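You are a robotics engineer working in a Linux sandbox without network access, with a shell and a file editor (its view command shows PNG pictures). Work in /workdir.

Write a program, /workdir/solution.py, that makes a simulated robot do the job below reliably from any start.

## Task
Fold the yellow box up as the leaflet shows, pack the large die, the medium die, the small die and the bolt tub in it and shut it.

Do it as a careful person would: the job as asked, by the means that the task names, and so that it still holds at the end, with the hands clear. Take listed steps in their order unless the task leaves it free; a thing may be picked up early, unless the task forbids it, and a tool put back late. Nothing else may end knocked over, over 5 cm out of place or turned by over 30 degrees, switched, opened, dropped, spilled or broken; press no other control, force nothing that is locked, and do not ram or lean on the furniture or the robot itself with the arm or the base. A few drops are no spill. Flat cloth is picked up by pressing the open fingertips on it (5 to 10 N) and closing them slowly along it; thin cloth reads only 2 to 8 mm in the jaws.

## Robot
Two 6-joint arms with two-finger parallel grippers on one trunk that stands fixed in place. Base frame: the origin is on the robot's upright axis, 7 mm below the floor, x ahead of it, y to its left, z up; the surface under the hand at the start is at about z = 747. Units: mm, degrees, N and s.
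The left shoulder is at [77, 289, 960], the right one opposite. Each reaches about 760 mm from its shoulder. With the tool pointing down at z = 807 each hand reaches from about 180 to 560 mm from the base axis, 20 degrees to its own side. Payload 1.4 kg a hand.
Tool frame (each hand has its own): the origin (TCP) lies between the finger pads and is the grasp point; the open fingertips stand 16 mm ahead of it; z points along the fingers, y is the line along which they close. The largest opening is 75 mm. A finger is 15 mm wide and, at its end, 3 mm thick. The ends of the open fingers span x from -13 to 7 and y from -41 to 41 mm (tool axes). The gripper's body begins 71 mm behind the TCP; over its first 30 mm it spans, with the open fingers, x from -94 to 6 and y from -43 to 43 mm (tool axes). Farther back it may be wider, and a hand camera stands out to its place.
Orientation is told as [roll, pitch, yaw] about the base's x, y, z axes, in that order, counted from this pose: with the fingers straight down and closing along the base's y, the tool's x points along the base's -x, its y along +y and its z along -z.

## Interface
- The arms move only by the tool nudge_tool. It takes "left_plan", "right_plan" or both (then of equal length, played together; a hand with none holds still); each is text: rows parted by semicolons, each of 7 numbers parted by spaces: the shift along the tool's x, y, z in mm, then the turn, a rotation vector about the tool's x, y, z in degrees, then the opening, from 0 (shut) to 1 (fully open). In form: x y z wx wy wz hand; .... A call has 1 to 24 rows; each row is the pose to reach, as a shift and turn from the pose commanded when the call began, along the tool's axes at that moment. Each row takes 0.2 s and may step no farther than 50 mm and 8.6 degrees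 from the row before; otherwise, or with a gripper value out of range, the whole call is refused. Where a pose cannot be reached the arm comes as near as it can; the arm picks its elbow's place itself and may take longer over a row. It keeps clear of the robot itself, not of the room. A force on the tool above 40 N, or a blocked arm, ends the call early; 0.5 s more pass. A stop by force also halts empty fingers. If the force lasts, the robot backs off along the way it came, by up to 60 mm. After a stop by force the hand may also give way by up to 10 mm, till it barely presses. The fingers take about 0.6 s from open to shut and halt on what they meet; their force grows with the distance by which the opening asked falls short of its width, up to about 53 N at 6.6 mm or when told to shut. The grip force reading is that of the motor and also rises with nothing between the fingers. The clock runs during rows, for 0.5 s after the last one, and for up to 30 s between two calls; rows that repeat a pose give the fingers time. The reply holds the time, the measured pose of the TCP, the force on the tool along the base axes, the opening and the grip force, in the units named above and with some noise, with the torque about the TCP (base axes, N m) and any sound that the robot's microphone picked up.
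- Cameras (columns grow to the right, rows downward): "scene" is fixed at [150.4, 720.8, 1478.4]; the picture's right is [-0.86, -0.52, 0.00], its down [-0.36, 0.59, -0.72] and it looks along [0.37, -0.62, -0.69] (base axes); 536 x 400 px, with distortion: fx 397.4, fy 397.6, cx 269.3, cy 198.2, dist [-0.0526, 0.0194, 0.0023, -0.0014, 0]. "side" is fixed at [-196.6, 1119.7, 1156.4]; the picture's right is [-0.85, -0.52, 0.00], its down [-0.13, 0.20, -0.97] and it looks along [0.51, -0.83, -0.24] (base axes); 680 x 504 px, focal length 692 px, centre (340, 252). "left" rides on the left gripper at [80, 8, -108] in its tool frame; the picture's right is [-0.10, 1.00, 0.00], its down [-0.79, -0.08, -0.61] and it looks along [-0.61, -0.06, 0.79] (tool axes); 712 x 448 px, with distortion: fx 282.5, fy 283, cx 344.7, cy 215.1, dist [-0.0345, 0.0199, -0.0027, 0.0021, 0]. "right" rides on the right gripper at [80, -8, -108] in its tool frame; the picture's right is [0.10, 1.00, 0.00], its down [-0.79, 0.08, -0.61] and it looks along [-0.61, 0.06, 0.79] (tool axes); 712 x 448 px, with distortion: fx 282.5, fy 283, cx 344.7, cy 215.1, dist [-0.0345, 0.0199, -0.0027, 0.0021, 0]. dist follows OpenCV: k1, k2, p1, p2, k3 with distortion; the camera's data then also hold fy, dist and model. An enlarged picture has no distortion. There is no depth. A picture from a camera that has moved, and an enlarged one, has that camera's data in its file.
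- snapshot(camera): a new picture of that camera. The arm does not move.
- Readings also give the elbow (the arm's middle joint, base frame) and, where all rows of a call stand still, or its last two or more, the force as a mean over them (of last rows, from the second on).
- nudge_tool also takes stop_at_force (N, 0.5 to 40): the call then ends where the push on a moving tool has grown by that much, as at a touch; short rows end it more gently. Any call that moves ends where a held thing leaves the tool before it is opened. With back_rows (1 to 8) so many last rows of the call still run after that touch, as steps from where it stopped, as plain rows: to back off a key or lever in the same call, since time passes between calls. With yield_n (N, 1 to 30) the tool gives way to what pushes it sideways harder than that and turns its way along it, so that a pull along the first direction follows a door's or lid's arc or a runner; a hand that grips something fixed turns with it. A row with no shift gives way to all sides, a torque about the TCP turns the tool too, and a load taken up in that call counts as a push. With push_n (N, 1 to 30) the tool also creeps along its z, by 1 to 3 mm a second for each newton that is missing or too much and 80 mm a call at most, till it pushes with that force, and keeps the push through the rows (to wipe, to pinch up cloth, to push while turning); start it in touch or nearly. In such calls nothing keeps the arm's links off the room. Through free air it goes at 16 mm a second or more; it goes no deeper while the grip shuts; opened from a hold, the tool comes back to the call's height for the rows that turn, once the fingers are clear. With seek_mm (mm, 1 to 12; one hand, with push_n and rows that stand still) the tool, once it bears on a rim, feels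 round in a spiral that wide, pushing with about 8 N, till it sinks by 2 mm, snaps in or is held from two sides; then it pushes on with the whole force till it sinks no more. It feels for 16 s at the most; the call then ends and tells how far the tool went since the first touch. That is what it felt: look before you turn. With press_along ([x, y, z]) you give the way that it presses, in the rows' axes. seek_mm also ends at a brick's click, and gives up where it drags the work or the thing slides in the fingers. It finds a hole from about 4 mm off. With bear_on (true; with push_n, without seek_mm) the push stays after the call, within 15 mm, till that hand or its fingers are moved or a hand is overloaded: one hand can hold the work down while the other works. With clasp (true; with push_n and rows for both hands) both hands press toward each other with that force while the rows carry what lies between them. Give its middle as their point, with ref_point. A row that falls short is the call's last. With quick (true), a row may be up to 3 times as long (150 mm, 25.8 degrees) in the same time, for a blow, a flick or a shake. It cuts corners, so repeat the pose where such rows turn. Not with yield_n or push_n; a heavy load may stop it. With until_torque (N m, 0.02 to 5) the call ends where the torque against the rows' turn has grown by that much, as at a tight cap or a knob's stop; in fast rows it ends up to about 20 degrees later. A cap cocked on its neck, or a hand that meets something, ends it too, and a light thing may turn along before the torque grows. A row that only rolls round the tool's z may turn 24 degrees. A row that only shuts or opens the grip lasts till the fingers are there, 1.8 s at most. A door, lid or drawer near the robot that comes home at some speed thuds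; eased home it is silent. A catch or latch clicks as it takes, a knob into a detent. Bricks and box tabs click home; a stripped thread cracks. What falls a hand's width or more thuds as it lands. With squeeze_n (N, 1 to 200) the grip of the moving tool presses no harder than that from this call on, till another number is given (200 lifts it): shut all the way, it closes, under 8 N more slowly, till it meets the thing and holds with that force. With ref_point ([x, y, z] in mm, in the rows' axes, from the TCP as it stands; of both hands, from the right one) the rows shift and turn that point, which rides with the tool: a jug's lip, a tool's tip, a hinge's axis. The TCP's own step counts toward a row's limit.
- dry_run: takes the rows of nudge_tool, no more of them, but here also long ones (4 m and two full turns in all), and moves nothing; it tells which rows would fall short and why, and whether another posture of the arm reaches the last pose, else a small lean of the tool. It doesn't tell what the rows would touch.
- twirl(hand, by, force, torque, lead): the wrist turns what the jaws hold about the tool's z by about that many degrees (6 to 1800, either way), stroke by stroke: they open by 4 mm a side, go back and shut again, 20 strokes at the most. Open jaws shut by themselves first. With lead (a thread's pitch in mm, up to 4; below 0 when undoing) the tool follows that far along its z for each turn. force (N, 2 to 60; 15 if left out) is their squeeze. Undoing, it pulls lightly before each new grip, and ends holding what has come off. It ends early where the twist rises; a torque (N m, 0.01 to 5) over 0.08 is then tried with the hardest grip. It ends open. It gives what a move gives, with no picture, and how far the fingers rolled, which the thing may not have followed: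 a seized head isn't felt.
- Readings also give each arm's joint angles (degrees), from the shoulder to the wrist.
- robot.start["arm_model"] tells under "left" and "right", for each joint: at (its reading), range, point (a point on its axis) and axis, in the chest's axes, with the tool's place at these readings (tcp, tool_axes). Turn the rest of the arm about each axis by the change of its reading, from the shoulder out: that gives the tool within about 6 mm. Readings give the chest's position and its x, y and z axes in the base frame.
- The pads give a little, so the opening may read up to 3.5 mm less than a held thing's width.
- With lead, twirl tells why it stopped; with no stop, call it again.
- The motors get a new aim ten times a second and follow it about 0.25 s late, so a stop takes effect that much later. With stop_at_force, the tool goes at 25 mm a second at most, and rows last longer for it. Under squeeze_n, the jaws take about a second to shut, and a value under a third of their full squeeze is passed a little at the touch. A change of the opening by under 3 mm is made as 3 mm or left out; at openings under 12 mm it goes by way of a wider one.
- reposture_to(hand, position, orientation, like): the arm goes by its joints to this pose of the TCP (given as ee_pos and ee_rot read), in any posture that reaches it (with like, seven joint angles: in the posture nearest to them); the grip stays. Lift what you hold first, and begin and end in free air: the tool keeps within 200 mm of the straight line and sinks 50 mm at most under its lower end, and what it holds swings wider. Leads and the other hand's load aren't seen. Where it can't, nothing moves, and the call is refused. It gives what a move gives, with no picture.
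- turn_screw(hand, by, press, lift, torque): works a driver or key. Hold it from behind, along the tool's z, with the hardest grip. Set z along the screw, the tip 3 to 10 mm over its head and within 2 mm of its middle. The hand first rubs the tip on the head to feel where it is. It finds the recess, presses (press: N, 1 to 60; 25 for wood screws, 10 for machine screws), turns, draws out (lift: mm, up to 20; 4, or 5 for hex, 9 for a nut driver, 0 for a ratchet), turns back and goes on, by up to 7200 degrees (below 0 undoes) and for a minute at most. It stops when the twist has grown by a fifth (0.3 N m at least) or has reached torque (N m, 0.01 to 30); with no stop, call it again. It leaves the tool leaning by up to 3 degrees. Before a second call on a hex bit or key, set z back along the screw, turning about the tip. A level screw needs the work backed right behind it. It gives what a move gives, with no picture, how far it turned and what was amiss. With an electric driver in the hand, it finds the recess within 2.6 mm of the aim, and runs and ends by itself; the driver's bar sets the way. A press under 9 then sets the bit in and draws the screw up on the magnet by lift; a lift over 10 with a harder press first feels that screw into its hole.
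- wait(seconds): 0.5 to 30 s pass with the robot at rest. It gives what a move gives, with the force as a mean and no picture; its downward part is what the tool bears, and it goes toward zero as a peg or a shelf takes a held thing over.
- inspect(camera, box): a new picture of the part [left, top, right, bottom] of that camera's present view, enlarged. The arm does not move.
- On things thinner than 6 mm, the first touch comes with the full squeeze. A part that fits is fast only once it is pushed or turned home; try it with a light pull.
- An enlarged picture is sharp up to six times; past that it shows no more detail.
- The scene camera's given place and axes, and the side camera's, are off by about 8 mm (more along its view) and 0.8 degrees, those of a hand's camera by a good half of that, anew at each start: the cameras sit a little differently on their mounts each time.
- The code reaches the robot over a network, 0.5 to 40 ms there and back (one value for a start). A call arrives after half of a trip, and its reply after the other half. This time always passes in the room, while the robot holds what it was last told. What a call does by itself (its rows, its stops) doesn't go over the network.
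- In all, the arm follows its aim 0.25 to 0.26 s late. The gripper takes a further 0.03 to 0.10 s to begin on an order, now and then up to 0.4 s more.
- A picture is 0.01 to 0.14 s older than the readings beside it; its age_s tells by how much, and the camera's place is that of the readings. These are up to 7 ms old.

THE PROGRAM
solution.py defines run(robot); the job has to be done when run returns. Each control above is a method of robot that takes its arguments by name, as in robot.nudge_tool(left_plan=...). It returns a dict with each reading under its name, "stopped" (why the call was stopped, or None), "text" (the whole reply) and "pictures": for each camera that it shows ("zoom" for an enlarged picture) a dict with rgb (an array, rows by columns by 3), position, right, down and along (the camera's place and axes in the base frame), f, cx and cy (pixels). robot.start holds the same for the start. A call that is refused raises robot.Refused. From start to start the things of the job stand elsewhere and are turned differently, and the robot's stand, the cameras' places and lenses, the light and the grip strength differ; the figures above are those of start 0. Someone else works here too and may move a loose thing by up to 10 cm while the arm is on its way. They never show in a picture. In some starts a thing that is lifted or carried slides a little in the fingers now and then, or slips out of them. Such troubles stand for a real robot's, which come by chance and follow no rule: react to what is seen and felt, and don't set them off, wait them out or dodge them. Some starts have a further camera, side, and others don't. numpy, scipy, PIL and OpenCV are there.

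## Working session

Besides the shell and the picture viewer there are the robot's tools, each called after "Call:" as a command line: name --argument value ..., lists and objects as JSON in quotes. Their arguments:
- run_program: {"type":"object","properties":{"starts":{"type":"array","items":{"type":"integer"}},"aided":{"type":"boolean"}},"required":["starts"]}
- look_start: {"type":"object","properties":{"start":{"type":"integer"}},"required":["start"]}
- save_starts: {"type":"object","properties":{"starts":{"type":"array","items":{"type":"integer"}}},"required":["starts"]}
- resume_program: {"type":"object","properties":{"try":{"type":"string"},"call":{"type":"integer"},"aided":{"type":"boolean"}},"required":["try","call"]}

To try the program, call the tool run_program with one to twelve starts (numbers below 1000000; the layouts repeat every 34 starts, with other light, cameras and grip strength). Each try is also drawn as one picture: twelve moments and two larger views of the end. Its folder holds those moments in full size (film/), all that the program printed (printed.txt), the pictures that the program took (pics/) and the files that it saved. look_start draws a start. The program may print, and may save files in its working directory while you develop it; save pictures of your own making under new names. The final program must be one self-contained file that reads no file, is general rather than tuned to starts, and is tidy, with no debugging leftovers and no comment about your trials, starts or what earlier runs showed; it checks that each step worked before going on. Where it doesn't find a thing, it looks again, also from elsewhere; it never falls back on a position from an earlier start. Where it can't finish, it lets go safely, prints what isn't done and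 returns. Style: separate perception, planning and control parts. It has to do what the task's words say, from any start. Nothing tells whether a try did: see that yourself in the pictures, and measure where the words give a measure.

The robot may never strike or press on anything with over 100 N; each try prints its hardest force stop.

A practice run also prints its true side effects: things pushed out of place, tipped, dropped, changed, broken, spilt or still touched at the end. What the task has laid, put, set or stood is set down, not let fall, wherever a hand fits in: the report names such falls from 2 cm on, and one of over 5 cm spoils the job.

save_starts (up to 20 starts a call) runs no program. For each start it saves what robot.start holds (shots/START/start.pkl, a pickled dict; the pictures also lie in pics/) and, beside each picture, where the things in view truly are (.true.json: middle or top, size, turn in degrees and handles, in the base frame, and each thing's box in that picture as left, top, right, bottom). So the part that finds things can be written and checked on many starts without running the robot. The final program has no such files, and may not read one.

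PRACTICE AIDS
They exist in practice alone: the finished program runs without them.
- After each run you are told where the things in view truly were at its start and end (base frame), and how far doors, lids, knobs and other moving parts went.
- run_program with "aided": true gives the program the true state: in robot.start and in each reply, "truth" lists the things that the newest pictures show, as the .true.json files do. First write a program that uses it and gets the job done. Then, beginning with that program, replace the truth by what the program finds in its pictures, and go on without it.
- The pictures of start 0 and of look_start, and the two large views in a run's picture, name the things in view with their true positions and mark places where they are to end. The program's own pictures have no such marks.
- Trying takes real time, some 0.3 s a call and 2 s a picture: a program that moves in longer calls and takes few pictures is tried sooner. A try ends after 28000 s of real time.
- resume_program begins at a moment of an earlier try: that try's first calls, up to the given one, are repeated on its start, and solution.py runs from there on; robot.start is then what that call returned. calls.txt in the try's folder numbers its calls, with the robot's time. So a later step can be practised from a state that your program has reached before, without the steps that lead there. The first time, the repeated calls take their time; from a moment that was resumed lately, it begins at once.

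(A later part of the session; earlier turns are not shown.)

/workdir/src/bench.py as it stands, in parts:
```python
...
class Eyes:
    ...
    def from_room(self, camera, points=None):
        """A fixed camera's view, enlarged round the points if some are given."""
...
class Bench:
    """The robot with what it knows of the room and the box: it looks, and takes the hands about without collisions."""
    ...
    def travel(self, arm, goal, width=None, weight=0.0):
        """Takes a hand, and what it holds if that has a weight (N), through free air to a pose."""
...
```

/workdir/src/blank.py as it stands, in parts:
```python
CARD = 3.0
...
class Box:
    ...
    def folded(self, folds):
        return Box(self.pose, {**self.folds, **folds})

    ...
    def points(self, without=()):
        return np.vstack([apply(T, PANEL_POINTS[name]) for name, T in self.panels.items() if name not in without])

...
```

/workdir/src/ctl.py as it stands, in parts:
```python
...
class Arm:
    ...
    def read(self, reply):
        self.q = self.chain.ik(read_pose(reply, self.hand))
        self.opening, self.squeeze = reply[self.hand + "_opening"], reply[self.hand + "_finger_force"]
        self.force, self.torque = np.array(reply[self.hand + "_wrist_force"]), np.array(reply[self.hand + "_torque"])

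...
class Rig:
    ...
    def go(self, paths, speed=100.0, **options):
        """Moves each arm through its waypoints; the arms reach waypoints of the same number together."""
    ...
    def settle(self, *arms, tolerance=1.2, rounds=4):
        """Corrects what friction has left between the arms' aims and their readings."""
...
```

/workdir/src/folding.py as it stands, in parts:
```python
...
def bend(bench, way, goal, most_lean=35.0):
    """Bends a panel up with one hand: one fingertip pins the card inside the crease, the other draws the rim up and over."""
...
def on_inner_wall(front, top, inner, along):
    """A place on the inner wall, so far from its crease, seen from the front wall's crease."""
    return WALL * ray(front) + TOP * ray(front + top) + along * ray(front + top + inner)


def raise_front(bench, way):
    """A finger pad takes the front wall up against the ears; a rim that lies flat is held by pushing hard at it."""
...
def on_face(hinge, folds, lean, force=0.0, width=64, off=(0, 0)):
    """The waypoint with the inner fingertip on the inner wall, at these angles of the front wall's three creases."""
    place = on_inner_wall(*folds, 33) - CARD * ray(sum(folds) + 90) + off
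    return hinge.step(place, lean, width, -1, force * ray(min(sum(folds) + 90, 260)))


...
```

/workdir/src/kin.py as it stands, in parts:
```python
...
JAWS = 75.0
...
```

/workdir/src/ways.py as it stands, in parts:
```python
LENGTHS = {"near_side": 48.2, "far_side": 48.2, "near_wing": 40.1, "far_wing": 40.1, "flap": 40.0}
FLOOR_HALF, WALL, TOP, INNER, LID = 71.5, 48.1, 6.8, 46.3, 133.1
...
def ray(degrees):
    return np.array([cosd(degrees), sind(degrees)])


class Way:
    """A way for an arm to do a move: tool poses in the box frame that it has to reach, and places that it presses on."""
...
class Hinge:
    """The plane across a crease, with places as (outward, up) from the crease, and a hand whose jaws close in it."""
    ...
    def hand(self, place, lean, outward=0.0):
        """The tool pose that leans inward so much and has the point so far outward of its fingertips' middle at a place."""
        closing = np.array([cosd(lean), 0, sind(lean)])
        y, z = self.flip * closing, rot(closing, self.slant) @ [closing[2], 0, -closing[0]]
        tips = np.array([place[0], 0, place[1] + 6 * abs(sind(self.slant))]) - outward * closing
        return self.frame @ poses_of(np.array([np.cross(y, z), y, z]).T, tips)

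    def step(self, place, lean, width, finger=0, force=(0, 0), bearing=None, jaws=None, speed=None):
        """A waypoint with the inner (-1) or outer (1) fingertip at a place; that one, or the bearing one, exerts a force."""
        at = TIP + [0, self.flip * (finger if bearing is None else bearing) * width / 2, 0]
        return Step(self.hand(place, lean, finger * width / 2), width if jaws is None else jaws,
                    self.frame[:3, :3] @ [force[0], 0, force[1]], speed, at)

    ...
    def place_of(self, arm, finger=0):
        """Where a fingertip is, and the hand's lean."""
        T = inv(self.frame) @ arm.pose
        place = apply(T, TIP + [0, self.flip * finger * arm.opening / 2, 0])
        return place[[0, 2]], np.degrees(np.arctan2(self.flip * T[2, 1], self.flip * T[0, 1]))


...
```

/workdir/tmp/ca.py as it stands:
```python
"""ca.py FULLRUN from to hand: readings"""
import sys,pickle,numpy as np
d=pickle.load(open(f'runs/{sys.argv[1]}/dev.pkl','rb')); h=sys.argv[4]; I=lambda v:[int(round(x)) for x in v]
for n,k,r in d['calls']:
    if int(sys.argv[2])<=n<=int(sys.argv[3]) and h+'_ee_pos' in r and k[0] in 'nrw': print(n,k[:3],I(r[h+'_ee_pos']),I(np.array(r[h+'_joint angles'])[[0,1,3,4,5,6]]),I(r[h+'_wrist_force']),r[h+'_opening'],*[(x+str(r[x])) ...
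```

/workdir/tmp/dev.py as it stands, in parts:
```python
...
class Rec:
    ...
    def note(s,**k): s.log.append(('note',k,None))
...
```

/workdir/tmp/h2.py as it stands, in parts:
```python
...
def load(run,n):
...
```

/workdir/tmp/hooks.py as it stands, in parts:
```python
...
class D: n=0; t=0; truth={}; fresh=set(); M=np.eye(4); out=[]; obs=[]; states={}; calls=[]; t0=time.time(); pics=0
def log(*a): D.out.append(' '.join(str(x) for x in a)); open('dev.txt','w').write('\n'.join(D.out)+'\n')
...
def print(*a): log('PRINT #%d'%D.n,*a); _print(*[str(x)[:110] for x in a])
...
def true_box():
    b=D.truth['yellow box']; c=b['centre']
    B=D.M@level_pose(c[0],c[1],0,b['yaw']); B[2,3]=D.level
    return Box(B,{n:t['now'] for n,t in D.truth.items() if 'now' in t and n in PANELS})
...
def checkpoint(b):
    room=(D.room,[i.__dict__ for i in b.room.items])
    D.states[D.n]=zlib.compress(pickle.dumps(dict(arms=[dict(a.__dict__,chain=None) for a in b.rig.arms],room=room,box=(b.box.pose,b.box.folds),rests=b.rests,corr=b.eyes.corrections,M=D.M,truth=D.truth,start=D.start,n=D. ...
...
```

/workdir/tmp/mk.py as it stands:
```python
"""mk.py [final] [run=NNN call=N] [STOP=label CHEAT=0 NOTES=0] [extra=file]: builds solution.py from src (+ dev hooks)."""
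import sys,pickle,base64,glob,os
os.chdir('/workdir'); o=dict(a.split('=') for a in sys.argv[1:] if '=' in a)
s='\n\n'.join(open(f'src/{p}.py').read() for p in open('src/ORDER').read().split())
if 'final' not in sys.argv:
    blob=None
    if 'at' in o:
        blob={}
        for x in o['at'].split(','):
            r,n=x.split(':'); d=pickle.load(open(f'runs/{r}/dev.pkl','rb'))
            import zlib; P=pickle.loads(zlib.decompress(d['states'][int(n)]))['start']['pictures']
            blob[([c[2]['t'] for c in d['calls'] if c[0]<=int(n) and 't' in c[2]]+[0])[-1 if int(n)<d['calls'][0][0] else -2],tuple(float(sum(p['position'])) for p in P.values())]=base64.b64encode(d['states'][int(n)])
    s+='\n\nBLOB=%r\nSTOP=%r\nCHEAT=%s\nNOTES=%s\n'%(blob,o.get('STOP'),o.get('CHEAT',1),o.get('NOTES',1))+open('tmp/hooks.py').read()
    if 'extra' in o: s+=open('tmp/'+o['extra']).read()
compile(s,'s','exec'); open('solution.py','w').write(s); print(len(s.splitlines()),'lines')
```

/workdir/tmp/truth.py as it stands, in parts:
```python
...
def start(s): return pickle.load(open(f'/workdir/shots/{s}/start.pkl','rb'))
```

```bash
cd /workdir && grep -n "rolling#" runs/119_start*/dev.txt runs/11[3-8]*/dev.txt | cut -c1-190 | grep -v "start2/" ; cat > tmp/xn.py <<'EOF'

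def nt(bench,arm,hinge,tag,finger=-1):
    p,l=hinge.place_of(arm,finger); D.fresh.clear(); bench.eyes.from_room('scene',bench.box.points()); F=true_box().folds
    log('  ',tag,'(%.0f,%.0f) l%.0f w%.0f |'%(*p,l,arm.opening),' '.join('%.0f%s'%(F[n],'' if n in D.fresh else '?') for n in('front','top','inner','near_side','far_side','near_front_ear','far_front_ear')))
EOF
cat tmp/xn.py > tmp/x3.py; cat >> tmp/x3.py <<'EOF'
def face(hinge, folds, lean, force, width=64, along=33):
    return hinge.step(on_inner_wall(*folds, along) - CARD * ray(sum(folds) + 90), lean, width, -1, force)
def lay_over(bench, arm, hinge, start):
    N=partial(nt,bench,arm,hinge); N('start')
    rig, clear, lean = bench.rig, 18 * ray(sum(start) - 90), np.interp(sum(start), [60, 100], [-20, -5])
    bench.travel(arm, on_face(hinge, start, lean, off=clear + [8, 30]).T, 64)
    rig.go({arm: on_face(hinge, start, lean, off=clear)}, 70)
    rig.settle(arm, tolerance=2)
    upright = np.maximum(start, (90, 25, 8))
    rig.go({arm: [on_face(hinge, start + share * (upright - start), lean + share * (-5 - lean), 5 * share)
                  for share in np.linspace(0, 1, 6)]}, 45); N('up')
    for folds,force,w in (((90,50,13),(-2,-7),64),((90,65,13),(0,-8),64),((90,80,13),(1,-10),60),((90,92,20),(3,-12),54),((90,92,33),(4,-14),48),((90,92,45),(5,-16),42)):
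        rig.go({arm: face(hinge,folds,0,force,w)},35); N(folds)
    raise SystemError
EOF
python tmp/mk.py at=119_start2:469 CHEAT=0 extra=x3.py
```

```text
runs/119_start10/dev.txt:60:   rolling#373 tip [ -1.6 -58.1   2.6] dev [ -1.6   2.9 -24.6] op 41.8 front=87 top=80 inner=63 fs=88
runs/119_start26/dev.txt:82:   rolling#461 tip [ -0.7 -53.9  46.4] dev [-0.7  7.1 19.1] op 42.2 front=92 top=54 inner=37 ns=84 nfe=115 fs=84 ffe=114
runs/119_start26/dev.txt:86:   rolling#480 tip [ -2.  -55.5   2.2] dev [ -2.    5.5 -25.1] op 41.8 front=86 top=52 inner=80 ns=86 fs=86
runs/119_start26/dev.txt:97:   rolling#533 tip [ -3.3 -55.   21.9] dev [-3.3  4.  -5.4] op 38.0 front=89 inner=103 ns=84
runs/119_start26/dev.txt:106:   rolling#578 tip [ -3.  -54.2  24.8] dev [-3.   4.8 -2.5] op 38.0 front=90 top=33 inner=99 ns=84
runs/119_start7/dev.txt:71:   rolling#427 tip [-24.9 -58.    4.4] dev [ -4.9   3.  -24. ] op 41.8 front=88 top=95 inner=46 fs=90 fbe=93
runs/113_start21/dev.txt:6:   rolling#547 tip [ -3.5 -58.1   3.2] dev [ -3.5   2.9 -25.1] op 42.0 front=87 top=78 inner=63 ns=88 nfe=89 fs=88 ffe=89
runs/113_start21/dev.txt:20:   rolling#590 tip [ -2.8 -62.6  44.4] dev [-2.8 -1.6 16.1] op 41.4 front=83 top=45 inner=67 ns=92 nfe=118 ffe=89
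runs/113_start21/dev.txt:26:   rolling#611 tip [ -2.9 -61.7  43.2] dev [-2.9 -0.7 14.9] op 41.6 front=85 inner=69 ns=92 nfe=115 fs=87 ffe=89
runs/114_start21/dev.txt:6:   rolling#548 tip [ -3.6 -60.1   3.5] dev [ -3.6   0.9 -24.9] op 42.0 front=88 top=87 inner=58 fs=89
runs/117_start21/dev.txt:5:   rolling#588 tip [ -4.7 -61.5   3.9] dev [ -4.7  -2.5 -24.4] op 39.2 front=88 top=48 inner=97
runs/117_start21/dev.txt:16:   rolling#626 tip [ -5.4 -68.3   4.5] dev [ -5.4  -9.3 -23.8] op 38.3 front=4 top=37 nfe=86 fs=85 ffe=79
runs/117_start21/dev.txt:23:   rolling#648 tip [  -4.5 -102.7    8.3] dev [ -4.5 -41.7 -20.1] op 42.7 front=7 top=48 inner=68
runs/118_start21/dev.txt:5:   rolling#590 tip [ -4.7 -59.6   3.8] dev [ -4.6  -0.6 -24.5] op 39.4 front=88 top=49 inner=93
2490 lines
```

Call:
resume_program --try "119_start2" --call 469 --aided true

```text
start 2: the program ran to its end; ended at 897 s after 26 calls; force stops 0; side effects: die box is still touched; die box inner is still touched; picture: runs/120_start2/film.png
truly, at the start (base frame, mm): yellow box middle [434.0, 75.0, 737.0], turned -38.0 degrees; large die middle [303.0, -249.0, 752.0], turned 79.0 degrees; yellow box inside top [435.0, 76.0, 738.0], turned -38.0 degrees; medium die middle [459.0, -245.0, 750.0], turned -93.0 degrees; small die middle [369.0, -311.0, 749.0], turned -131.0 degrees; bolt tub middle [288.0, -319.0, 751.0], turned -86.0 degrees; yellow box left front ear middle [287.0, 66.0, 737.0], turned to -0.0 degrees (shut 90.0, open 0.0); yellow box wall top middle [358.0, -22.0, 737.0], turned to -0.0 degrees (shut 90.0, open 0.0); yellow box inner wall middle [342.0, -43.0, 737.0], turned to 0.0 degrees (shut 90.0, open 0.0); yellow box front wall middle [375.0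, 0.0, 737.0], turned to -0.0 degrees (shut 90.0, open 0.0); yellow box left side middle [347.0, 143.0, 737.0], turned to 0.0 degrees (shut 90.0, open 0.0); yellow box right front ear middle [461.0, -70.0, 737.0], turned to -0.0 degrees (shut 90.0, open 0.0); yellow box left back ear middle [406.0, 218.0, 737.0], turned to 0.0 degrees (shut 90.0, open 0.0); yellow box right side middle [521.0, 7.0, 737.0], turned to 0.0 degrees (shut 90.0, open 0.0); yellow box back wall middle [493.0, 150.0, 737.0], turned to -0.0 degrees (shut 90.0, open 0.0); yellow box right back ear middle [580.0, 82.0, 737.0], turned to 0.0 degrees (shut 90.0, open 0.0)
truly, at the end (base frame, mm): yellow box middle [345.0, 78.0, 737.0], turned -18.0 degrees; large die middle [303.0, -249.0, 752.0], turned 79.0 degrees; yellow box inside top [345.0, 79.0, 738.0], turned -18.0 degrees; medium die middle [459.0, -245.0, 750.0], turned -93.0 degrees; small die middle [369.0, -311.0, 749.0], turned -131.0 degrees; bolt tub middle [288.0, -319.0, 751.0], turned -86.0 degrees; yellow box front wall middle [323.0, 9.0, 761.0], turned to 88.7 degrees (shut 90.0, open 0.0); yellow box inner wall middle [328.0, 25.0, 770.0], turned to 105.5 degrees (shut 90.0, open 0.0); yellow box wall top middle [323.0, 11.0, 788.0], turned to 43.1 degrees (shut 90.0, open 0.0); yellow box back wall middle [374.0, 169.0, 737.0], turned to 0.0 degrees (shut 90.0, open 0.0); yellow box right front ear middle [380.0, -6.0, 763.0], turned to 89.4 degrees (shut 90.0, open 0.0); yellow box left back ear middle [308.0, 161.0, 763.0], turned to 90.2 degrees (shut 90.0, open 0.0); yellow box left front ear middle [268.0, 31.0, 763.0], turned to 89.4 degrees (shut 90.0, open 0.0); yellow box right back ear middle [424.0, 123.0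, 763.0], turned to 91.3 degrees (shut 90.0, open 0.0); yellow box left side middle [261.0, 105.0, 761.0], turned to 85.9 degrees (shut 90.0, open 0.0); yellow box right side middle [429.0, 51.0, 761.0], turned to 85.9 degrees (shut 90.0, open 0.0)
truly, parts that move: yellow box left front ear turns from 90 (shut) to 0 (open) degrees: -0 at the start, -25.1 to 163.9 on the way, 89.4 at the end; yellow box wall top turns from 90 (shut) to 0 (open) degrees: -0 at the start, -0.3 to 47.7 on the way, 43.1 at the end; yellow box inner wall turns from 90 (shut) to 0 (open) degrees: 0 at the start, 0 to 105.5 on the way, 105.5 at the end; yellow box front wall turns from 90 (shut) to 0 (open) degrees: -0 at the start, -6.5 to 91.8 on the way, 88.7 at the end; yellow box left side turns from 90 (shut) to 0 (open) degrees: 0 at the start, 0 to 146.5 on the way, 85.9 at the end; yellow box right front ear turns from 90 (shut) to 0 (open) degrees: -0 at the start, -21.9 to 163.1 on the way, 89.4 at the end; yellow box left back ear turns from 90 (shut) to 0 (open) degrees: 0 at the start, -25.1 to 164.3 on the way, 90.2 at the end; yellow box right side turns from 90 (shut) to 0 (open) degrees: 0 at the start, 0 to 146.1 on the way, 85.9 at the end
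```

```bash
cd /workdir && cut -c1-170 runs/120*/dev.txt
```

```text
  see#471 (335,79,-18)  agree 0.93/647
#471 t=873/810 roll r (0, -1, 0) pin [ 0. 42.] tilt 20
  see#476 (335,79,-18)  agree 0.95/593
   start (55,119) l-11 w24 | 34 25 1 79 78 87 85
   up (-24,81) l-6 w64 | 92 35 5 79 78 97 97
   (90, 50, 13) (-33,67) l0 w64 | 92 40 27 80 79 98 100
   (90, 65, 13) (-36,53) l1 w64 | 91 46 46 82 82 98 100
   (90, 80, 13) (-31,38) l2 w61 | 91 45 76 84 84 94 94
   (90, 92, 20) (-30,19) l2 w55 | 88 44 98 85 85 89 89
   (90, 92, 33) (-25,2) l2 w48 | 89 43 105 86 86 89 89
   (90, 92, 45) (-22,0) l2 w43 | 89 43 106 86 86 89 89
END #495 t=897 wall 838
```

```bash
cd /workdir && sed -n 75,130p src/blank.py; grep -n "class Box" -A42 src/shape.py | head -5; grep -n "roll\|SPRUNG" src/track.py src/percept.py
```

```text
            for p in a + np.outer(np.arange(2, length - 1.9, step) / length, b - a) if length > 7 else []:
                found.append((index, panel_at(p + normal) if k < len(PANELS) else -1, [*p, CARD / 2], [*normal, 0]))
    return [np.array(column) for column in zip(*found)]


RIM_PANEL, RIM_BEYOND, RIM_POINT, RIM_NORMAL = rims()


def lineage(name):
    return [name] + lineage(PANELS[name][0]) if name else []


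def carried_by(*creases):
    """The panels that move when these creases fold."""
    return [name for name in PANELS if set(creases) & set(lineage(name))]


def panel_points(step=6.0):
    """Points that cover each panel of the flat blank."""
    points = {}
    for name, (_, _, _, outline) in PANELS.items():
        outline = np.array(outline, np.float32)
        xs, ys = (np.linspace(a, b, int((b - a) / step) + 2) for a, b in zip(outline.min(0), outline.max(0)))
        points[name] = np.array([(x, y, CARD / 2) for x in xs for y in ys
                                 if cv2.pointPolygonTest(outline, (float(x), float(y)), True) > -1])
    return points


PANEL_POINTS = panel_points()


class Box:
    """Where the box lies, and the angle of each crease. Its x runs from the near to the far side, its y to the lid."""

    def __init__(self, T, folds=None):
        self.pose, self.folds = T, {**dict.fromkeys(PANELS, 0.0), **(folds or {})}
        self.folds["roll"] = self.folds["top"] + self.folds["inner"]
        self.panels = {name: T @ P for name, P in panel_poses(self.folds).items()}

    def folded(self, folds):
        return Box(self.pose, {**self.folds, **folds})

    def moved(self, T):
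        return Box(T, self.folds)

    def points(self, without=()):
        return np.vstack([apply(T, PANEL_POINTS[name]) for name, T in self.panels.items() if name not in without])

    def clearance(self, balls, without=()):
        """From balls to the parts of the box that stand up."""
        points = self.points(without)
        points = np.vstack([points[points[:, 2] > self.pose[2, 3] + 8], np.zeros(3)])
        return (np.minimum(cKDTree(points).query(balls[0], distance_upper_bound=120)[0], 120) - balls[1]).min(-1)
src/track.py:6:SPRUNG_SHAPES = ({"front": 50, "top": 40, "inner": 60}, {"front": 48, "top": 35, "inner": 25},
src/track.py:130:        name, shapes = "roll", [{"top": share * angle, "inner": (1 - share) * angle} for angle in angles for share in (0.1, 0.5, 0.75, 0.97)]
src/track.py:155:    shapes = [box] + [box.folded(shape) for shape in SPRUNG_SHAPES if set(list(shape)[:2]) <= set(loose)]
```

```bash
cd /workdir
cat tmp/xn.py > tmp/x3.py; cat >> tmp/x3.py <<'EOF'
LENGTHS["top"]=53.1
_perf=perform
def perform(bench,task,way,pin):
    arm=way.arm
    for k in range(3):
        F=true_box().folds
        real=bench.box; flat=real.folded({"front":0,"top":real.folds["roll"],"inner":0})
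        hinge=Hinge("top",0,way.hinge.flip,0,flat)
        bench.travel(arm,hinge.hand((22,95),0),JAWS)
        bench.box=flat
        go=bench.rig.go
        def g(*a,**kw): go(*a,**kw); nt(bench,arm,hinge,'b%d'%k)
        bench.rig.go=g
        obs=bench.observe
        bench.observe=lambda arms,loose: obs(arms,{"front":(-3,50),"top":(10,110)})
        bend(bench,Way(arm,hinge=hinge),125)
        del bench.rig.go, bench.observe
        checkpoint(bench); log('#%d checkpoint'%D.n)
        if bench.box.folds["roll"]>62: break
    raise SystemError
EOF
python tmp/mk.py at=119_start2:469 CHEAT=0 extra=x3.py
```

```text
2496 lines
```

Call:
resume_program --try "119_start2" --call 469 --aided true

```text
start 2: the program ran to its end; ended at 979 s after 51 calls; force stops 0; side effects: none; picture: runs/121_start2/film.png
truly, at the start (base frame, mm): yellow box middle [434.0, 75.0, 737.0], turned -38.0 degrees; large die middle [303.0, -249.0, 752.0], turned 79.0 degrees; yellow box inside top [435.0, 76.0, 738.0], turned -38.0 degrees; medium die middle [459.0, -245.0, 750.0], turned -93.0 degrees; small die middle [369.0, -311.0, 749.0], turned -131.0 degrees; bolt tub middle [288.0, -319.0, 751.0], turned -86.0 degrees; yellow box left front ear middle [287.0, 66.0, 737.0], turned to -0.0 degrees (shut 90.0, open 0.0); yellow box wall top middle [358.0, -22.0, 737.0], turned to -0.0 degrees (shut 90.0, open 0.0); yellow box inner wall middle [342.0, -43.0, 737.0], turned to 0.0 degrees (shut 90.0, open 0.0); yellow box front wall middle [375.0, 0.0, 737.0], turned to -0.0 degrees (shut 90.0, open 0.0); yellow box left side middle [347.0, 143.0, 737.0], turned to 0.0 degrees (shut 90.0, open 0.0); yellow box right front ear middle [461.0, -70.0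, 737.0], turned to -0.0 degrees (shut 90.0, open 0.0); yellow box left back ear middle [406.0, 218.0, 737.0], turned to 0.0 degrees (shut 90.0, open 0.0); yellow box right side middle [521.0, 7.0, 737.0], turned to 0.0 degrees (shut 90.0, open 0.0); yellow box back wall middle [493.0, 150.0, 737.0], turned to -0.0 degrees (shut 90.0, open 0.0); yellow box right back ear middle [580.0, 82.0, 737.0], turned to 0.0 degrees (shut 90.0, open 0.0)
truly, at the end (base frame, mm): yellow box middle [345.0, 78.0, 737.0], turned -18.0 degrees; large die middle [303.0, -249.0, 752.0], turned 79.0 degrees; yellow box inside top [345.0, 80.0, 739.0], turned -18.0 degrees; medium die middle [459.0, -245.0, 750.0], turned -93.0 degrees; small die middle [369.0, -311.0, 749.0], turned -131.0 degrees; bolt tub middle [288.0, -319.0, 751.0], turned -86.0 degrees; yellow box left lid wing middle [308.0, 289.0, 737.0], turned to 0.1 degrees (shut 90.0, open 0.0); yellow box lid flap middle [429.0, 337.0, 737.0], turned to 0.4 degrees (shut 90.0, open 0.0); yellow box left back ear middle [304.0, 163.0, 766.0], turned to 90.2 degrees (shut 90.0, open 0.0); yellow box lid middle [402.0, 255.0, 737.0], turned to -0.0 degrees (shut 90.0, open 0.0); yellow box back wall middle [374.0, 169.0, 737.0], turned to -0.1 degrees (shut 90.0, open 0.0); yellow box left side middle [258.0, 106.0, 761.0], turned to 79.2 degrees (shut 90.0, open 0.0); yellow box inner wall middle [301.0, -58.0, 765.0], turned to 1.3 degrees (shut 90.0, open 0.0); yellow box right lid wing middle [498.0, 227.0, 737.0], turned to 0.2 degrees (shut 90.0, open 0.0); yellow box right back ear middle [428.0, 122.0, 766.0], turned to 91.3 degrees (shut 90.0, open 0.0); yellow box wall top middle [307.0, -38.0, 748.0], turned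 to 25.0 degrees (shut 90.0, open 0.0)
truly, parts that move: yellow box left front ear turns from 90 (shut) to 0 (open) degrees: -0 at the start, -0 to 86.9 on the way, 86.9 at the end; yellow box wall top turns from 90 (shut) to 0 (open) degrees: -0 at the start, -0 to 26.4 on the way, 25 at the end; yellow box inner wall turns from 90 (shut) to 0 (open) degrees: 0 at the start, 0 to 1.3 on the way, 1.3 at the end; yellow box front wall turns from 90 (shut) to 0 (open) degrees: -0 at the start, -0 to 33.8 on the way, 11.1 at the end; yellow box left side turns from 90 (shut) to 0 (open) degrees: 0 at the start, 0 to 79.2 on the way, 79.2 at the end; yellow box right front ear turns from 90 (shut) to 0 (open) degrees: -0 at the start, -0 to 85.4 on the way, 85.3 at the end; yellow box left back ear turns from 90 (shut) to 0 (open) degrees: 0 at the start, 0 to 90.2 on the way, 90.2 at the end; yellow box right side turns from 90 (shut) to 0 (open) degrees: 0 at the start, 0 to 77.8 on the way, 77.8 at the end
Trying again: right hand misses [300. -31. 769.] by 12 at [ 48.  70.  53.  86. 104.  70.]
Not done: the large die and the small die and the bolt tub cannot be found
```

```bash
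cd /workdir && cut -c1-170 runs/121*/dev.txt
```

```text
  see#471 (335,79,-18)  agree 0.92/645
   b0 (-18,26) l1 w75 | 34 25 1 79 78 87 85
   b0 (-13,-2) l2 w75 | 2 25 1 79 78 87 85
   b0 (-17,-1) l2 w67 | 0 26 1 79 78 87 85
PRINT #481 Trying again: right hand misses [300. -31. 769.] by 12 at [ 48.  70.  53.  86. 104.  70.]
  see#494 (335,79,-18)  agree 0.94/1201
  examined#494 front=10 top=28 ns=79 nfe=86 nbe=91 fs=78 ffe=85 fbe=91
   find#496 2 ['m1', 'l150', 's219']
   find#499 3 ['m3']
   find#501 4 ['m3']
   find#503 5 ['m3']
   find#505 6 ['m3']
   find#507 7 ['m3']
   find#509 8 ['m3']
   find#511 9 ['m3']
   find#513 10 ['m3']
PRINT #515 Not done: the large die and the small die and the bolt tub cannot be found
END #520 t=979 wall 108
```

```bash
cd /workdir && grep -o 'crease("near_side"[^)]*)' runs/1[01]*/solution.py | awk -F: '{print $1,$2}' | sed 's/runs.//;s/.solution.py//' | uniq -f1; grep -n "reached > \|goal > 1" runs/10[2-9]*/solution.py | cut -c1-150 | uniq -f1; for r in 119_start2 119_start7 119_start10 119_start26; do python tmp/lg.py $r | grep -m6 "side" | cut -c1-150; done 2>/dev/null | awk '!s[$0]++'; ls runs/119_start2
```

```text
100_start10 crease("near_side", 160, 77)
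101_start10 crease("near_side", 155, 74)
110_start21 crease("near_side", 168, 85)
111_start21 crease("near_side", 168, 81)
runs/102_start21/solution.py:1764:    if reached > 160 and arm.opening < least + 5:
#57 near_side r: 21 32 68 79 82
#111 far_side r: -1 -1 -1 -1 1 5 7 23 33 65 77 80
#62 far_side l:
#92 far_side l: 22
#103 near_side l: 0 0 17 28
#180 near_side l: 77 79 82
#60 near_side l: 0 1 1 18 30 38 74 81
#166 far_side l: 3 8 23 32 67 79 [#247 moved 5/0] 82
#55 near_side l: 18 30 57 74 79 81 82
#135 far_side l: 0 18 29 39 72 80 82
#216 far_side l: 30 66 79 82
calls.txt
dev.pkl
dev.txt
film
film.png
pics
printed.txt
solution.py
```

```bash
cd /workdir && python - <<'EOF'
import pickle
for r in ('119_start2','119_start7','119_start10','119_start26'):
    d=pickle.load(open(f'runs/{r}/dev.pkl','rb')); out=[]; last=None
    for o in d['obs']:
        if 'true_folds' in o and {'near_side','far_side'}<=o['fresh']:
            F=o['true_folds']; v=(round(F['near_side']),round(F['far_side']))
            if min(v)>70 and v!=last: out.append('#%d %d/%d'%(o['n'],*v)); last=v
            if F['front']>80: break
    print(r,' '.join(out[:14]))
EOF
```

```text
119_start2 #258 81/77 #268 81/80 #293 79/80 #322 81/80 #337 79/80 #368 79/78 #385 79/79 #417 79/80 #448 79/78 #485 82/81 #628 82/82
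119_start7 #247 79/79 #259 79/82 #286 79/77 #301 78/77 #317 78/81 #328 76/81 #348 76/80 #451 90/90
119_start10 #199 82/72 #210 82/80 #222 82/82 #262 81/82 #311 79/82 #342 79/83 #359 79/79 #394 89/89
119_start26 #255 82/79 #267 82/82 #291 82/80 #309 82/81 #326 80/81 #339 77/81 #356 79/81 #367 77/81 #383 77/79 #433 77/77 #455 75/77 #466 83/82
```

```bash
cd /workdir
cat tmp/xn.py > tmp/x3.py; cat >> tmp/x3.py <<'EOF'
def face(hinge, folds, lean, force, width=64, along=33, **k):
    return hinge.step(on_inner_wall(*folds, along) - CARD * ray(sum(folds) + 90), lean, width, -1, force, **k)
def lay_over(bench, arm, hinge, start):
    N=partial(nt,bench,arm,hinge); N('start')
    rig, clear, lean = bench.rig, 18 * ray(sum(start) - 90), np.interp(sum(start), [60, 100], [-20, -5])
    bench.travel(arm, on_face(hinge, start, lean, width=22, off=clear + [8, 30]).T, 22)
    rig.go({arm: on_face(hinge, start, lean, width=22, off=clear)}, 70)
    rig.settle(arm, tolerance=2)
    upright = np.maximum(start, (90, 25, 8))
    rig.go({arm: [on_face(hinge, start + share * (upright - start), lean + share * (-5 - lean), 4 * share, 22)
                  for share in np.linspace(0, 1, 6)]}, 45); N('up')
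    for folds,lean,force,w,b in (((90,50,13),-5,(-2,-7),22,-1),((90,75,5),-7,(0,-9),22,0),((90,85,0),-7,(0,-18),22,1),((90,85,0),-7,(1,-26),22,1),
        ((90,90,8),6,(0,-10),22,-1),((90,90,15),6,(1,-10),52,-1),((90,90,45),0,(3,-12),42,-1)):
        rig.go({arm: face(hinge,folds,lean,force,w,bearing=b)},35); N(force)
Bench.note=lambda s,tag,arm: nt(s,arm,Hinge('front',0,-1,0,s.box),tag,0)
_rf=roll_front
def roll_front(b,w): _rf(b,w); raise SystemError
EOF
python tmp/mk.py at=119_start2:469 CHEAT=0 extra=x3.py
```

```text
2493 lines
```

Call:
resume_program --try "119_start2" --call 469 --aided true

```text
start 2: the program ran to its end; ended at 907 s after 34 calls; force stops 0; side effects: die box is still touched; picture: runs/122_start2/film.png
truly, at the start (base frame, mm): yellow box middle [434.0, 75.0, 737.0], turned -38.0 degrees; large die middle [303.0, -249.0, 752.0], turned 79.0 degrees; yellow box inside top [435.0, 76.0, 738.0], turned -38.0 degrees; medium die middle [459.0, -245.0, 750.0], turned -93.0 degrees; small die middle [369.0, -311.0, 749.0], turned -131.0 degrees; bolt tub middle [288.0, -319.0, 751.0], turned -86.0 degrees; yellow box left front ear middle [287.0, 66.0, 737.0], turned to -0.0 degrees (shut 90.0, open 0.0); yellow box wall top middle [358.0, -22.0, 737.0], turned to -0.0 degrees (shut 90.0, open 0.0); yellow box inner wall middle [342.0, -43.0, 737.0], turned to 0.0 degrees (shut 90.0, open 0.0); yellow box front wall middle [375.0, 0.0, 737.0], turned to -0.0 degrees (shut 90.0, open 0.0); yellow box left side middle [347.0, 143.0, 737.0], turned to 0.0 degrees (shut 90.0, open 0.0); yellow box right front ear middle [461.0, -70.0, 737.0], turned to -0.0 degrees (shut 90.0, open 0.0); yellow box left back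 ear middle [406.0, 218.0, 737.0], turned to 0.0 degrees (shut 90.0, open 0.0); yellow box right side middle [521.0, 7.0, 737.0], turned to 0.0 degrees (shut 90.0, open 0.0); yellow box back wall middle [493.0, 150.0, 737.0], turned to -0.0 degrees (shut 90.0, open 0.0); yellow box right back ear middle [580.0, 82.0, 737.0], turned to 0.0 degrees (shut 90.0, open 0.0)
truly, at the end (base frame, mm): yellow box middle [345.0, 78.0, 737.0], turned -18.0 degrees; large die middle [303.0, -249.0, 752.0], turned 79.0 degrees; yellow box inside top [346.0, 79.0, 738.0], turned -18.0 degrees; medium die middle [459.0, -245.0, 750.0], turned -93.0 degrees; small die middle [369.0, -311.0, 749.0], turned -131.0 degrees; bolt tub middle [288.0, -319.0, 751.0], turned -86.0 degrees; yellow box back wall middle [374.0, 169.0, 737.0], turned to 0.0 degrees (shut 90.0, open 0.0); yellow box inner wall middle [312.0, -23.0, 801.0], turned to 18.5 degrees (shut 90.0, open 0.0); yellow box left back ear middle [306.0, 162.0, 765.0], turned to 90.2 degrees (shut 90.0, open 0.0); yellow box right back ear middle [426.0, 123.0, 765.0], turned to 91.3 degrees (shut 90.0, open 0.0); yellow box wall top middle [312.0, -24.0, 774.0], turned to 30.2 degrees (shut 90.0, open 0.0); yellow box left side middle [259.0, 105.0, 761.0], turned to 81.9 degrees (shut 90.0, open 0.0); yellow box right side middle [431.0, 50.0, 761.0], turned to 81.0 degrees (shut 90.0, open 0.0); yellow box front wall middle [318.0, -7.0, 754.0], turned to 45.0 degrees (shut 90.0, open 0.0); yellow box right front ear middle [382.0, -8.0, 765.0], turned to 85.4 degrees (shut 90.0, open 0.0); yellow box left front ear middle [266.0, 30.0, 765.0], turned to 87.3 degrees (shut 90.0, open 0.0)
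truly, parts that move: yellow box left front ear turns from 90 (shut) to 0 (open) degrees: -0 at the start, -0 to 99.2 on the way, 87.3 at the end; yellow box wall top turns from 90 (shut) to 0 (open) degrees: -0 at the start, -0 to 56 on the way, 30.2 at the end; yellow box inner wall turns from 90 (shut) to 0 (open) degrees: 0 at the start, 0 to 40.7 on the way, 18.5 at the end; yellow box front wall turns from 90 (shut) to 0 (open) degrees: -0 at the start, -0 to 91.7 on the way, 45 at the end; yellow box left side turns from 90 (shut) to 0 (open) degrees: 0 at the start, 0 to 84.2 on the way, 81.9 at the end; yellow box right front ear turns from 90 (shut) to 0 (open) degrees: -0 at the start, -0 to 101.1 on the way, 85.4 at the end; yellow box left back ear turns from 90 (shut) to 0 (open) degrees: 0 at the start, 0 to 90.2 on the way, 90.2 at the end; yellow box right side turns from 90 (shut) to 0 (open) degrees: 0 at the start, 0 to 84.4 on the way, 81 at the end
```

```bash
cd /workdir && cut -c1-170 runs/122*/dev.txt
```

```text
  see#471 (335,79,-18)  agree 0.92/645
#471 t=873/5 roll r (0, -1, 0) pin [ 0. 42.] tilt 20
  see#476 (335,79,-18)  agree 0.95/595
   start (55,119) l-11 w24 | 34 25 1 79 78 87 85
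   up (-23,81) l-6 w24 | 92 34 4 79 78 97 97
   (-2, -7) (-33,67) l-5 w24 | 92 39 28 80 79 98 99
   (0, -9) (-35,57) l-6 w24 | 92 42 41 81 81 98 100
   (0, -18) (-33,54) l-5 w24 | 92 46 36 82 81 99 101
   (1, -26) (-31,48) l-5 w24 | 92 50 34 82 82 99 101
   (0, -10) (-36,50) l7 w24 | 91 56 39 84 84 99 101
   (1, -10) (-13,25) l11 w52 | 49 31 19 82 81 87 85
   (3, -12) (2,4) l7 w42 | 40 36 22 82 81 87 85
   rolling (24,7) l7 w42 | 40 36 22 82 81 87 85
  see#503 (335,79,-18) front=45 roll=48 agree 0.96/728
END #503 t=907 wall 47
```

```bash
cd /workdir && python - <<'EOF'
s=open('tmp/xn.py').read()
s=s.replace("'(%.0f,%.0f) l%.0f w%.0f |'%(*p,l,arm.opening)","'(%.0f,%.0f) l%.0f w%.0f F%.0f,%.0f |'%(*p,l,arm.opening,*(hinge.frame[:3,:3].T@arm.force)[[0,2]])")
open('tmp/xn.py','w').write(s)
EOF
cat tmp/xn.py > tmp/x3.py; cat >> tmp/x3.py <<'EOF'
def face(hinge, folds, lean, force=(0,0), width=38, along=21, off=(0,0), **k):
    return hinge.step(on_inner_wall(*folds, along) - CARD * ray(sum(folds) + 90) + off, lean, width, -1, force, **k)
def lay_over(bench, arm, hinge, start):
    N=partial(nt,bench,arm,hinge)
    rig, clear, lean = bench.rig, 18 * ray(sum(start) - 90), -25
    bench.travel(arm, face(hinge, start, lean, off=clear + [14, 36]).T, 38)
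    rig.go({arm: face(hinge, start, lean, off=clear)}, 70)
    rig.settle(arm, tolerance=2); N('start')
    upright = np.maximum(start, (88, 30, 4))
    rig.go({arm: [face(hinge, f:=start + share * (upright - start), lean + share * (-15 - lean), 4 * share*ray(sum(f)+90))
                  for share in np.linspace(0, 1, 6)]}, 45); N('up')
    for folds,lean,force,w,a in (((90,48,8),-15,(-4,-9),38,21),((90,62,8),-15,(-1,-12),38,21),((90,78,8),-15,(0,-15),38,21),((90,90,8),-15,(1,-18),38,21),
        ((90,92,20),-10,(2,-20),38,23),((90,92,45),0,(2,-16),36,30)):
        rig.go({arm: face(hinge,folds,lean,force,w,a)},35); N(force)
Bench.note=lambda s,tag,arm: nt(s,arm,Hinge('front',0,-1,0,s.box),tag,0)
_rf=roll_front
def roll_front(b,w): _rf(b,w); raise SystemError
EOF
python tmp/mk.py at=119_start2:469 CHEAT=0 extra=x3.py
```

```text
2493 lines
```

Call:
resume_program --try "119_start2" --call 469 --aided true

```text
start 2: the program ran to its end; ended at 904 s after 33 calls; force stops 0; side effects: die box is still touched; picture: runs/123_start2/film.png
truly, at the start (base frame, mm): yellow box middle [434.0, 75.0, 737.0], turned -38.0 degrees; large die middle [303.0, -249.0, 752.0], turned 79.0 degrees; yellow box inside top [435.0, 76.0, 738.0], turned -38.0 degrees; medium die middle [459.0, -245.0, 750.0], turned -93.0 degrees; small die middle [369.0, -311.0, 749.0], turned -131.0 degrees; bolt tub middle [288.0, -319.0, 751.0], turned -86.0 degrees; yellow box left front ear middle [287.0, 66.0, 737.0], turned to -0.0 degrees (shut 90.0, open 0.0); yellow box wall top middle [358.0, -22.0, 737.0], turned to -0.0 degrees (shut 90.0, open 0.0); yellow box inner wall middle [342.0, -43.0, 737.0], turned to 0.0 degrees (shut 90.0, open 0.0);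 yellow box front wall middle [375.0, 0.0, 737.0], turned to -0.0 degrees (shut 90.0, open 0.0); yellow box left side middle [347.0, 143.0, 737.0], turned to 0.0 degrees (shut 90.0, open 0.0); yellow box right front ear middle [461.0, -70.0, 737.0], turned to -0.0 degrees (shut 90.0, open 0.0); yellow box left back ear middle [406.0, 218.0, 737.0], turned to 0.0 degrees (shut 90.0, open 0.0); yellow box right side middle [521.0, 7.0, 737.0], turned to 0.0 degrees (shut 90.0, open 0.0); yellow box back wall middle [493.0, 150.0, 737.0], turned to -0.0 degrees (shut 90.0, open 0.0); yellow box right back ear middle [580.0, 82.0, 737.0], turned to 0.0 degrees (shut 90.0, open 0.0)
truly, at the end (base frame, mm): yellow box middle [345.0, 78.0, 737.0], turned -18.0 degrees; large die middle [303.0, -249.0, 752.0], turned 79.0 degrees; yellow box inside top [346.0, 79.0, 738.0], turned -18.0 degrees; medium die middle [459.0, -245.0, 750.0], turned -93.0 degrees; small die middle [369.0, -311.0, 749.0], turned -131.0 degrees; bolt tub middle [288.0, -319.0, 751.0], turned -86.0 degrees; yellow box back wall middle [374.0, 169.0, 737.0], turned to 0.0 degrees (shut 90.0, open 0.0); yellow box inner wall middle [316.0, -12.0, 804.0], turned to 4.5 degrees (shut 90.0, open 0.0); yellow box left back ear middle [306.0, 162.0, 765.0], turned to 90.2 degrees (shut 90.0, open 0.0); yellow box right back ear middle [426.0, 123.0, 765.0], turned to 91.3 degrees (shut 90.0, open 0.0); yellow box wall top middle [314.0, -18.0, 778.0], turned to 48.3 degrees (shut 90.0, open 0.0); yellow box left side middle [259.0, 105.0, 761.0], turned to 81.9 degrees (shut 90.0, open 0.0); yellow box right side middle [431.0, 50.0, 761.0], turned to 81.0 degrees (shut 90.0, open 0.0); yellow box front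 wall middle [318.0, -5.0, 756.0], turned to 51.5 degrees (shut 90.0, open 0.0); yellow box right front ear middle [382.0, -8.0, 765.0], turned to 85.4 degrees (shut 90.0, open 0.0); yellow box left front ear middle [266.0, 30.0, 765.0], turned to 87.3 degrees (shut 90.0, open 0.0)
truly, parts that move: yellow box left front ear turns from 90 (shut) to 0 (open) degrees: -0 at the start, -0 to 109.3 on the way, 87.3 at the end; yellow box wall top turns from 90 (shut) to 0 (open) degrees: -0 at the start, -0 to 85.4 on the way, 48.3 at the end; yellow box inner wall turns from 90 (shut) to 0 (open) degrees: 0 at the start, 0 to 15.7 on the way, 4.5 at the end; yellow box front wall turns from 90 (shut) to 0 (open) degrees: -0 at the start, -0 to 92.9 on the way, 51.5 at the end; yellow box left side turns from 90 (shut) to 0 (open) degrees: 0 at the start, 0 to 91.7 on the way, 81.9 at the end; yellow box right front ear turns from 90 (shut) to 0 (open) degrees: -0 at the start, -0 to 109.2 on the way, 85.4 at the end; yellow box left back ear turns from 90 (shut) to 0 (open) degrees: 0 at the start, 0 to 90.2 on the way, 90.2 at the end; yellow box right side turns from 90 (shut) to 0 (open) degrees: 0 at the start, 0 to 91.7 on the way, 81 at the end
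```

```bash
cd /workdir && cut -c1-170 runs/123*/dev.txt | tail -n +4
```

```text
   start (73,39) l-25 w37 F0,-3 | 34 25 1 79 78 87 85
   up (-13,71) l-15 w37 F7,2 | 91 32 3 79 78 96 96
   (-4, -9) (-22,60) l-15 w37 F6,7 | 93 53 10 80 80 106 106
   (-1, -12) (-23,54) l-15 w37 F3,12 | 92 65 13 83 83 109 109
   (0, -15) (-23,51) l-14 w37 F6,21 | 92 68 15 84 84 109 109
   (1, -18) (-20,42) l-13 w37 F3,23 | 91 85 16 92 92 109 109
   (2, -20) (-19,40) l-8 w37 F4,25 | 91 85 16 92 92 109 109
   (2, -16) (-22,43) l1 w37 F3,27 | 91 85 16 92 92 108 108
   rolling (-4,44) l1 w37 F3,27 | 91 85 16 92 92 108 108
  see#502 (335,79,-18) front=49 roll=56 agree 0.94/690
END #502 t=904 wall 44
```

```bash
cd /workdir && cat tmp/xn.py > tmp/x3.py; cat >> tmp/x3.py <<'EOF'
def face(hinge, folds, lean, force=(0,0), width=38, along=21, off=(0,0), **k):
    return hinge.step(on_inner_wall(*folds, along) - CARD * ray(sum(folds) + 90) + off, lean, width, -1, force, **k)
def lay_over(bench, arm, hinge, start):
    N=partial(nt,bench,arm,hinge); fresh=sum(start[1:])<42
    along=21 if fresh else 34; w=along+17
    rig, clear, lean = bench.rig, 18 * ray(sum(start) - 90), -25 if fresh else -15
    bench.travel(arm, face(hinge, start, lean, (0,0), w, along, off=clear + [14, 36]).T, w)
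    rig.go({arm: face(hinge, start, lean, (0,0), w, along, off=clear)}, 70)
    rig.settle(arm, tolerance=2)
    upright = np.maximum(start+[0,4,2], (88, 30, 4))
    rig.go({arm: [face(hinge, f:=start + share * (upright - start), lean + share * (-15 - lean), 4 * share*ray(sum(f)+90), w, along)
                  for share in np.linspace(0, 1, 6)]}, 45); N('up')
    if fresh:
        rig.go({arm:[face(hinge,(90,top,8),-15,f) for top,f in ((48,(-3,-9)),(62,(1,-12)),(78,(2,-15)),(90,(4,-20)),(90,(4,-20)))]},35); N('creased')
    else:
        for folds,lean,force,w in (((89,75,8),-15,(0,-8),51),((89,90,10),-12,(2,-12),51),((89,92,25),-8,(3,-14),48),((89,92,45),0,(3,-14),42)):
            rig.go({arm: face(hinge,folds,lean,force,w,along)},35); N(force)
Bench.note=lambda s,tag,arm: nt(s,arm,Hinge('front',0,-1,0,s.box),tag,0)
EOF
python tmp/mk.py at=119_start2:469 CHEAT=0 STOP=flap extra=x3.py
```

```text
2494 lines
```

Call:
resume_program --try "119_start2" --call 469 --aided true

```text
start 2: the program ran to its end; ended at 981 s after 63 calls; force stops 0; side effects: none; picture: runs/124_start2/film.png
truly, at the start (base frame, mm): yellow box middle [434.0, 75.0, 737.0], turned -38.0 degrees; large die middle [303.0, -249.0, 752.0], turned 79.0 degrees; yellow box inside top [435.0, 76.0, 738.0], turned -38.0 degrees; medium die middle [459.0, -245.0, 750.0], turned -93.0 degrees; small die middle [369.0, -311.0, 749.0], turned -131.0 degrees; bolt tub middle [288.0, -319.0, 751.0], turned -86.0 degrees; yellow box left front ear middle [287.0, 66.0, 737.0], turned to -0.0 degrees (shut 90.0, open 0.0); yellow box wall top middle [358.0, -22.0, 737.0], turned to -0.0 degrees (shut 90.0, open 0.0); yellow box inner wall middle [342.0, -43.0, 737.0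], turned to 0.0 degrees (shut 90.0, open 0.0); yellow box front wall middle [375.0, 0.0, 737.0], turned to -0.0 degrees (shut 90.0, open 0.0); yellow box left side middle [347.0, 143.0, 737.0], turned to 0.0 degrees (shut 90.0, open 0.0); yellow box right front ear middle [461.0, -70.0, 737.0], turned to -0.0 degrees (shut 90.0, open 0.0); yellow box left back ear middle [406.0, 218.0, 737.0], turned to 0.0 degrees (shut 90.0, open 0.0); yellow box right side middle [521.0, 7.0, 737.0], turned to 0.0 degrees (shut 90.0, open 0.0); yellow box back wall middle [493.0, 150.0, 737.0], turned to -0.0 degrees (shut 90.0, open 0.0); yellow box right back ear middle [580.0, 82.0, 737.0], turned to 0.0 degrees (shut 90.0, open 0.0)
truly, at the end (base frame, mm): yellow box middle [345.0, 76.0, 737.0], turned -18.0 degrees; large die middle [303.0, -249.0, 752.0], turned 79.0 degrees; yellow box inside top [345.0, 77.0, 739.0], turned -18.0 degrees; medium die middle [459.0, -245.0, 750.0], turned -93.0 degrees; small die middle [369.0, -311.0, 749.0], turned -131.0 degrees; bolt tub middle [288.0, -319.0, 751.0], turned -86.0 degrees; yellow box wall top middle [323.0, 11.0, 785.0], turned to 84.4 degrees (shut 90.0, open 0.0); yellow box inner wall middle [324.0, 14.0, 762.0], turned to 94.7 degrees (shut 90.0, open 0.0); yellow box front wall middle [322.0, 7.0, 761.0], turned to 89.4 degrees (shut 90.0, open 0.0); yellow box left back ear middle [310.0, 159.0, 761.0], turned to 90.2 degrees (shut 90.0, open 0.0); yellow box back wall middle [375.0, 166.0, 737.0], turned to 0.0 degrees (shut 90.0, open 0.0); yellow box right front ear middle [378.0, -8.0, 762.0], turned to 89.6 degrees (shut 90.0, open 0.0); yellow box left front ear middle [268.0, 29.0, 762.0], turned to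 89.6 degrees (shut 90.0, open 0.0); yellow box right back ear middle [423.0, 121.0, 761.0], turned to 91.3 degrees (shut 90.0, open 0.0); yellow box left side middle [262.0, 103.0, 761.0], turned to 89.0 degrees (shut 90.0, open 0.0); yellow box right side middle [427.0, 48.0, 761.0], turned to 89.0 degrees (shut 90.0, open 0.0)
truly, parts that move: yellow box left front ear turns from 90 (shut) to 0 (open) degrees: -0 at the start, -0 to 97.7 on the way, 89.6 at the end; yellow box wall top turns from 90 (shut) to 0 (open) degrees: -0 at the start, -0 to 88.2 on the way, 84.4 at the end; yellow box inner wall turns from 90 (shut) to 0 (open) degrees: 0 at the start, 0 to 115 on the way, 94.7 at the end; yellow box front wall turns from 90 (shut) to 0 (open) degrees: -0 at the start, -0 to 91.4 on the way, 89.4 at the end; yellow box left side turns from 90 (shut) to 0 (open) degrees: 0 at the start, 0 to 89.3 on the way, 89 at the end; yellow box right front ear turns from 90 (shut) to 0 (open) degrees: -0 at the start, -0 to 96.9 on the way, 89.6 at the end; yellow box left back ear turns from 90 (shut) to 0 (open) degrees: 0 at the start, 0 to 90.2 on the way, 90.2 at the end; yellow box right side turns from 90 (shut) to 0 (open) degrees: 0 at the start, 0 to 89.2 on the way, 89 at the end
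```

```bash
cd /workdir && cut -c1-170 runs/124*/dev.txt | tail -n +4 | head -40
```

```text
   up (-13,70) l-15 w37 F6,1 | 91 32 3 79 78 96 96
   creased (-11,12) l-11 w38 F-5,9 | 89 88 74 89 89 90 90
   rolling (8,8) l-11 w38 F-5,9 | 89 88 74 89 89 90 90
  see#487 (335,79,-18) front=45 roll=86 agree 0.92/638
#488 t=900/37 roll r (0, -1, 0) pin [ 0. 42.] tilt 20
  see#497 (335,79,-18)  agree 0.94/548
   [503]  stopped in row 21 (right hand): the held thing left the tool; the comm
   rolling (-7,3) l2 w38 F3,4 | 87 45 106 89 89 89 89
   [506]  stopped in row 3 (right hand): the held thing left the tool; the comma
   pinched (-1,5) l3 w9 F7,9 | 90 71 109 88 88 90 90
   pinched (-0,7) l4 w9 F7,10 | 90 75 106 89 89 90 90
   [520] click, click 
   pinched (1,7) l3 w9 F6,9 | 90 82 99 89 89 90 90
   pinched (1,5) l4 w9 F8,8 | 90 86 94 89 89 90 90
  see#531 (335,76,-18)  agree 0.86/565
END #532 t=981 wall 148
```

```bash
cd /workdir && python tmp/ca.py 119_start2 507 513 right | cut -c1-200; python tmp/ca.py 119_start2 658 661 right | cut -c1-200; grep -n "40 N\|passed its" runs/119_start26/dev.txt | cut -c1-100; sed -n '510,513p' runs/119_start2/calls.txt | cut -c1-420
```

```text
507 nud [323, 13, 758] [45, 47, 91, 41, 90, 63] [4, 4, 6] 12.8 
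508 nud [326, 16, 765] [42, 38, 109, 17, 83, 61] [4, 3, -2] 26.3 
509 nud [325, 13, 764] [42, 38, 110, 18, 84, 61] [3, 5, 0] 16.9 
510 nud [322, 14, 759] [45, 49, 87, 46, 92, 64] [-4, -7, 10] 9.1 
512 nud [323, 15, 758] [45, 48, 89, 43, 91, 64] [0, 1, 0] 18.8 stopped in row 3 (right hand): the force on the tool passed 
513 nud [326, 16, 759] [45, 48, 89, 42, 90, 64] [2, 3, -1] 34.9 
658 nud [319, 1, 766] [41, 35, 115, 14, 83, 62] [5, 7, 0] 17.5 
659 nud [315, 1, 761] [45, 45, 93, 42, 92, 66] [-4, -6, 10] 8.8 
661 nud [316, 0, 758] [44, 44, 97, 37, 90, 65] [-1, -2, 2] 18.8 stopped in row 4 (right hand): the force on the tool passed 
10:   [72]  stopped in row 18 (left hand): the force on the tool passed its limit 
11:PRINT #72 Trying again: stopped in row 18 (left hand): the force on the tool passed its limit at 
110:   [587]  stopped in row 5 (right hand): the force on the tool passed its limit 
111:PRINT #587 Trying again: stopped in row 5 (right hand): the force on the tool passed its limit a
510 947.0 s nudge_tool
511 947.1 s inspect
512 948.2 s nudge_tool
513 949.5 s nudge_tool
```

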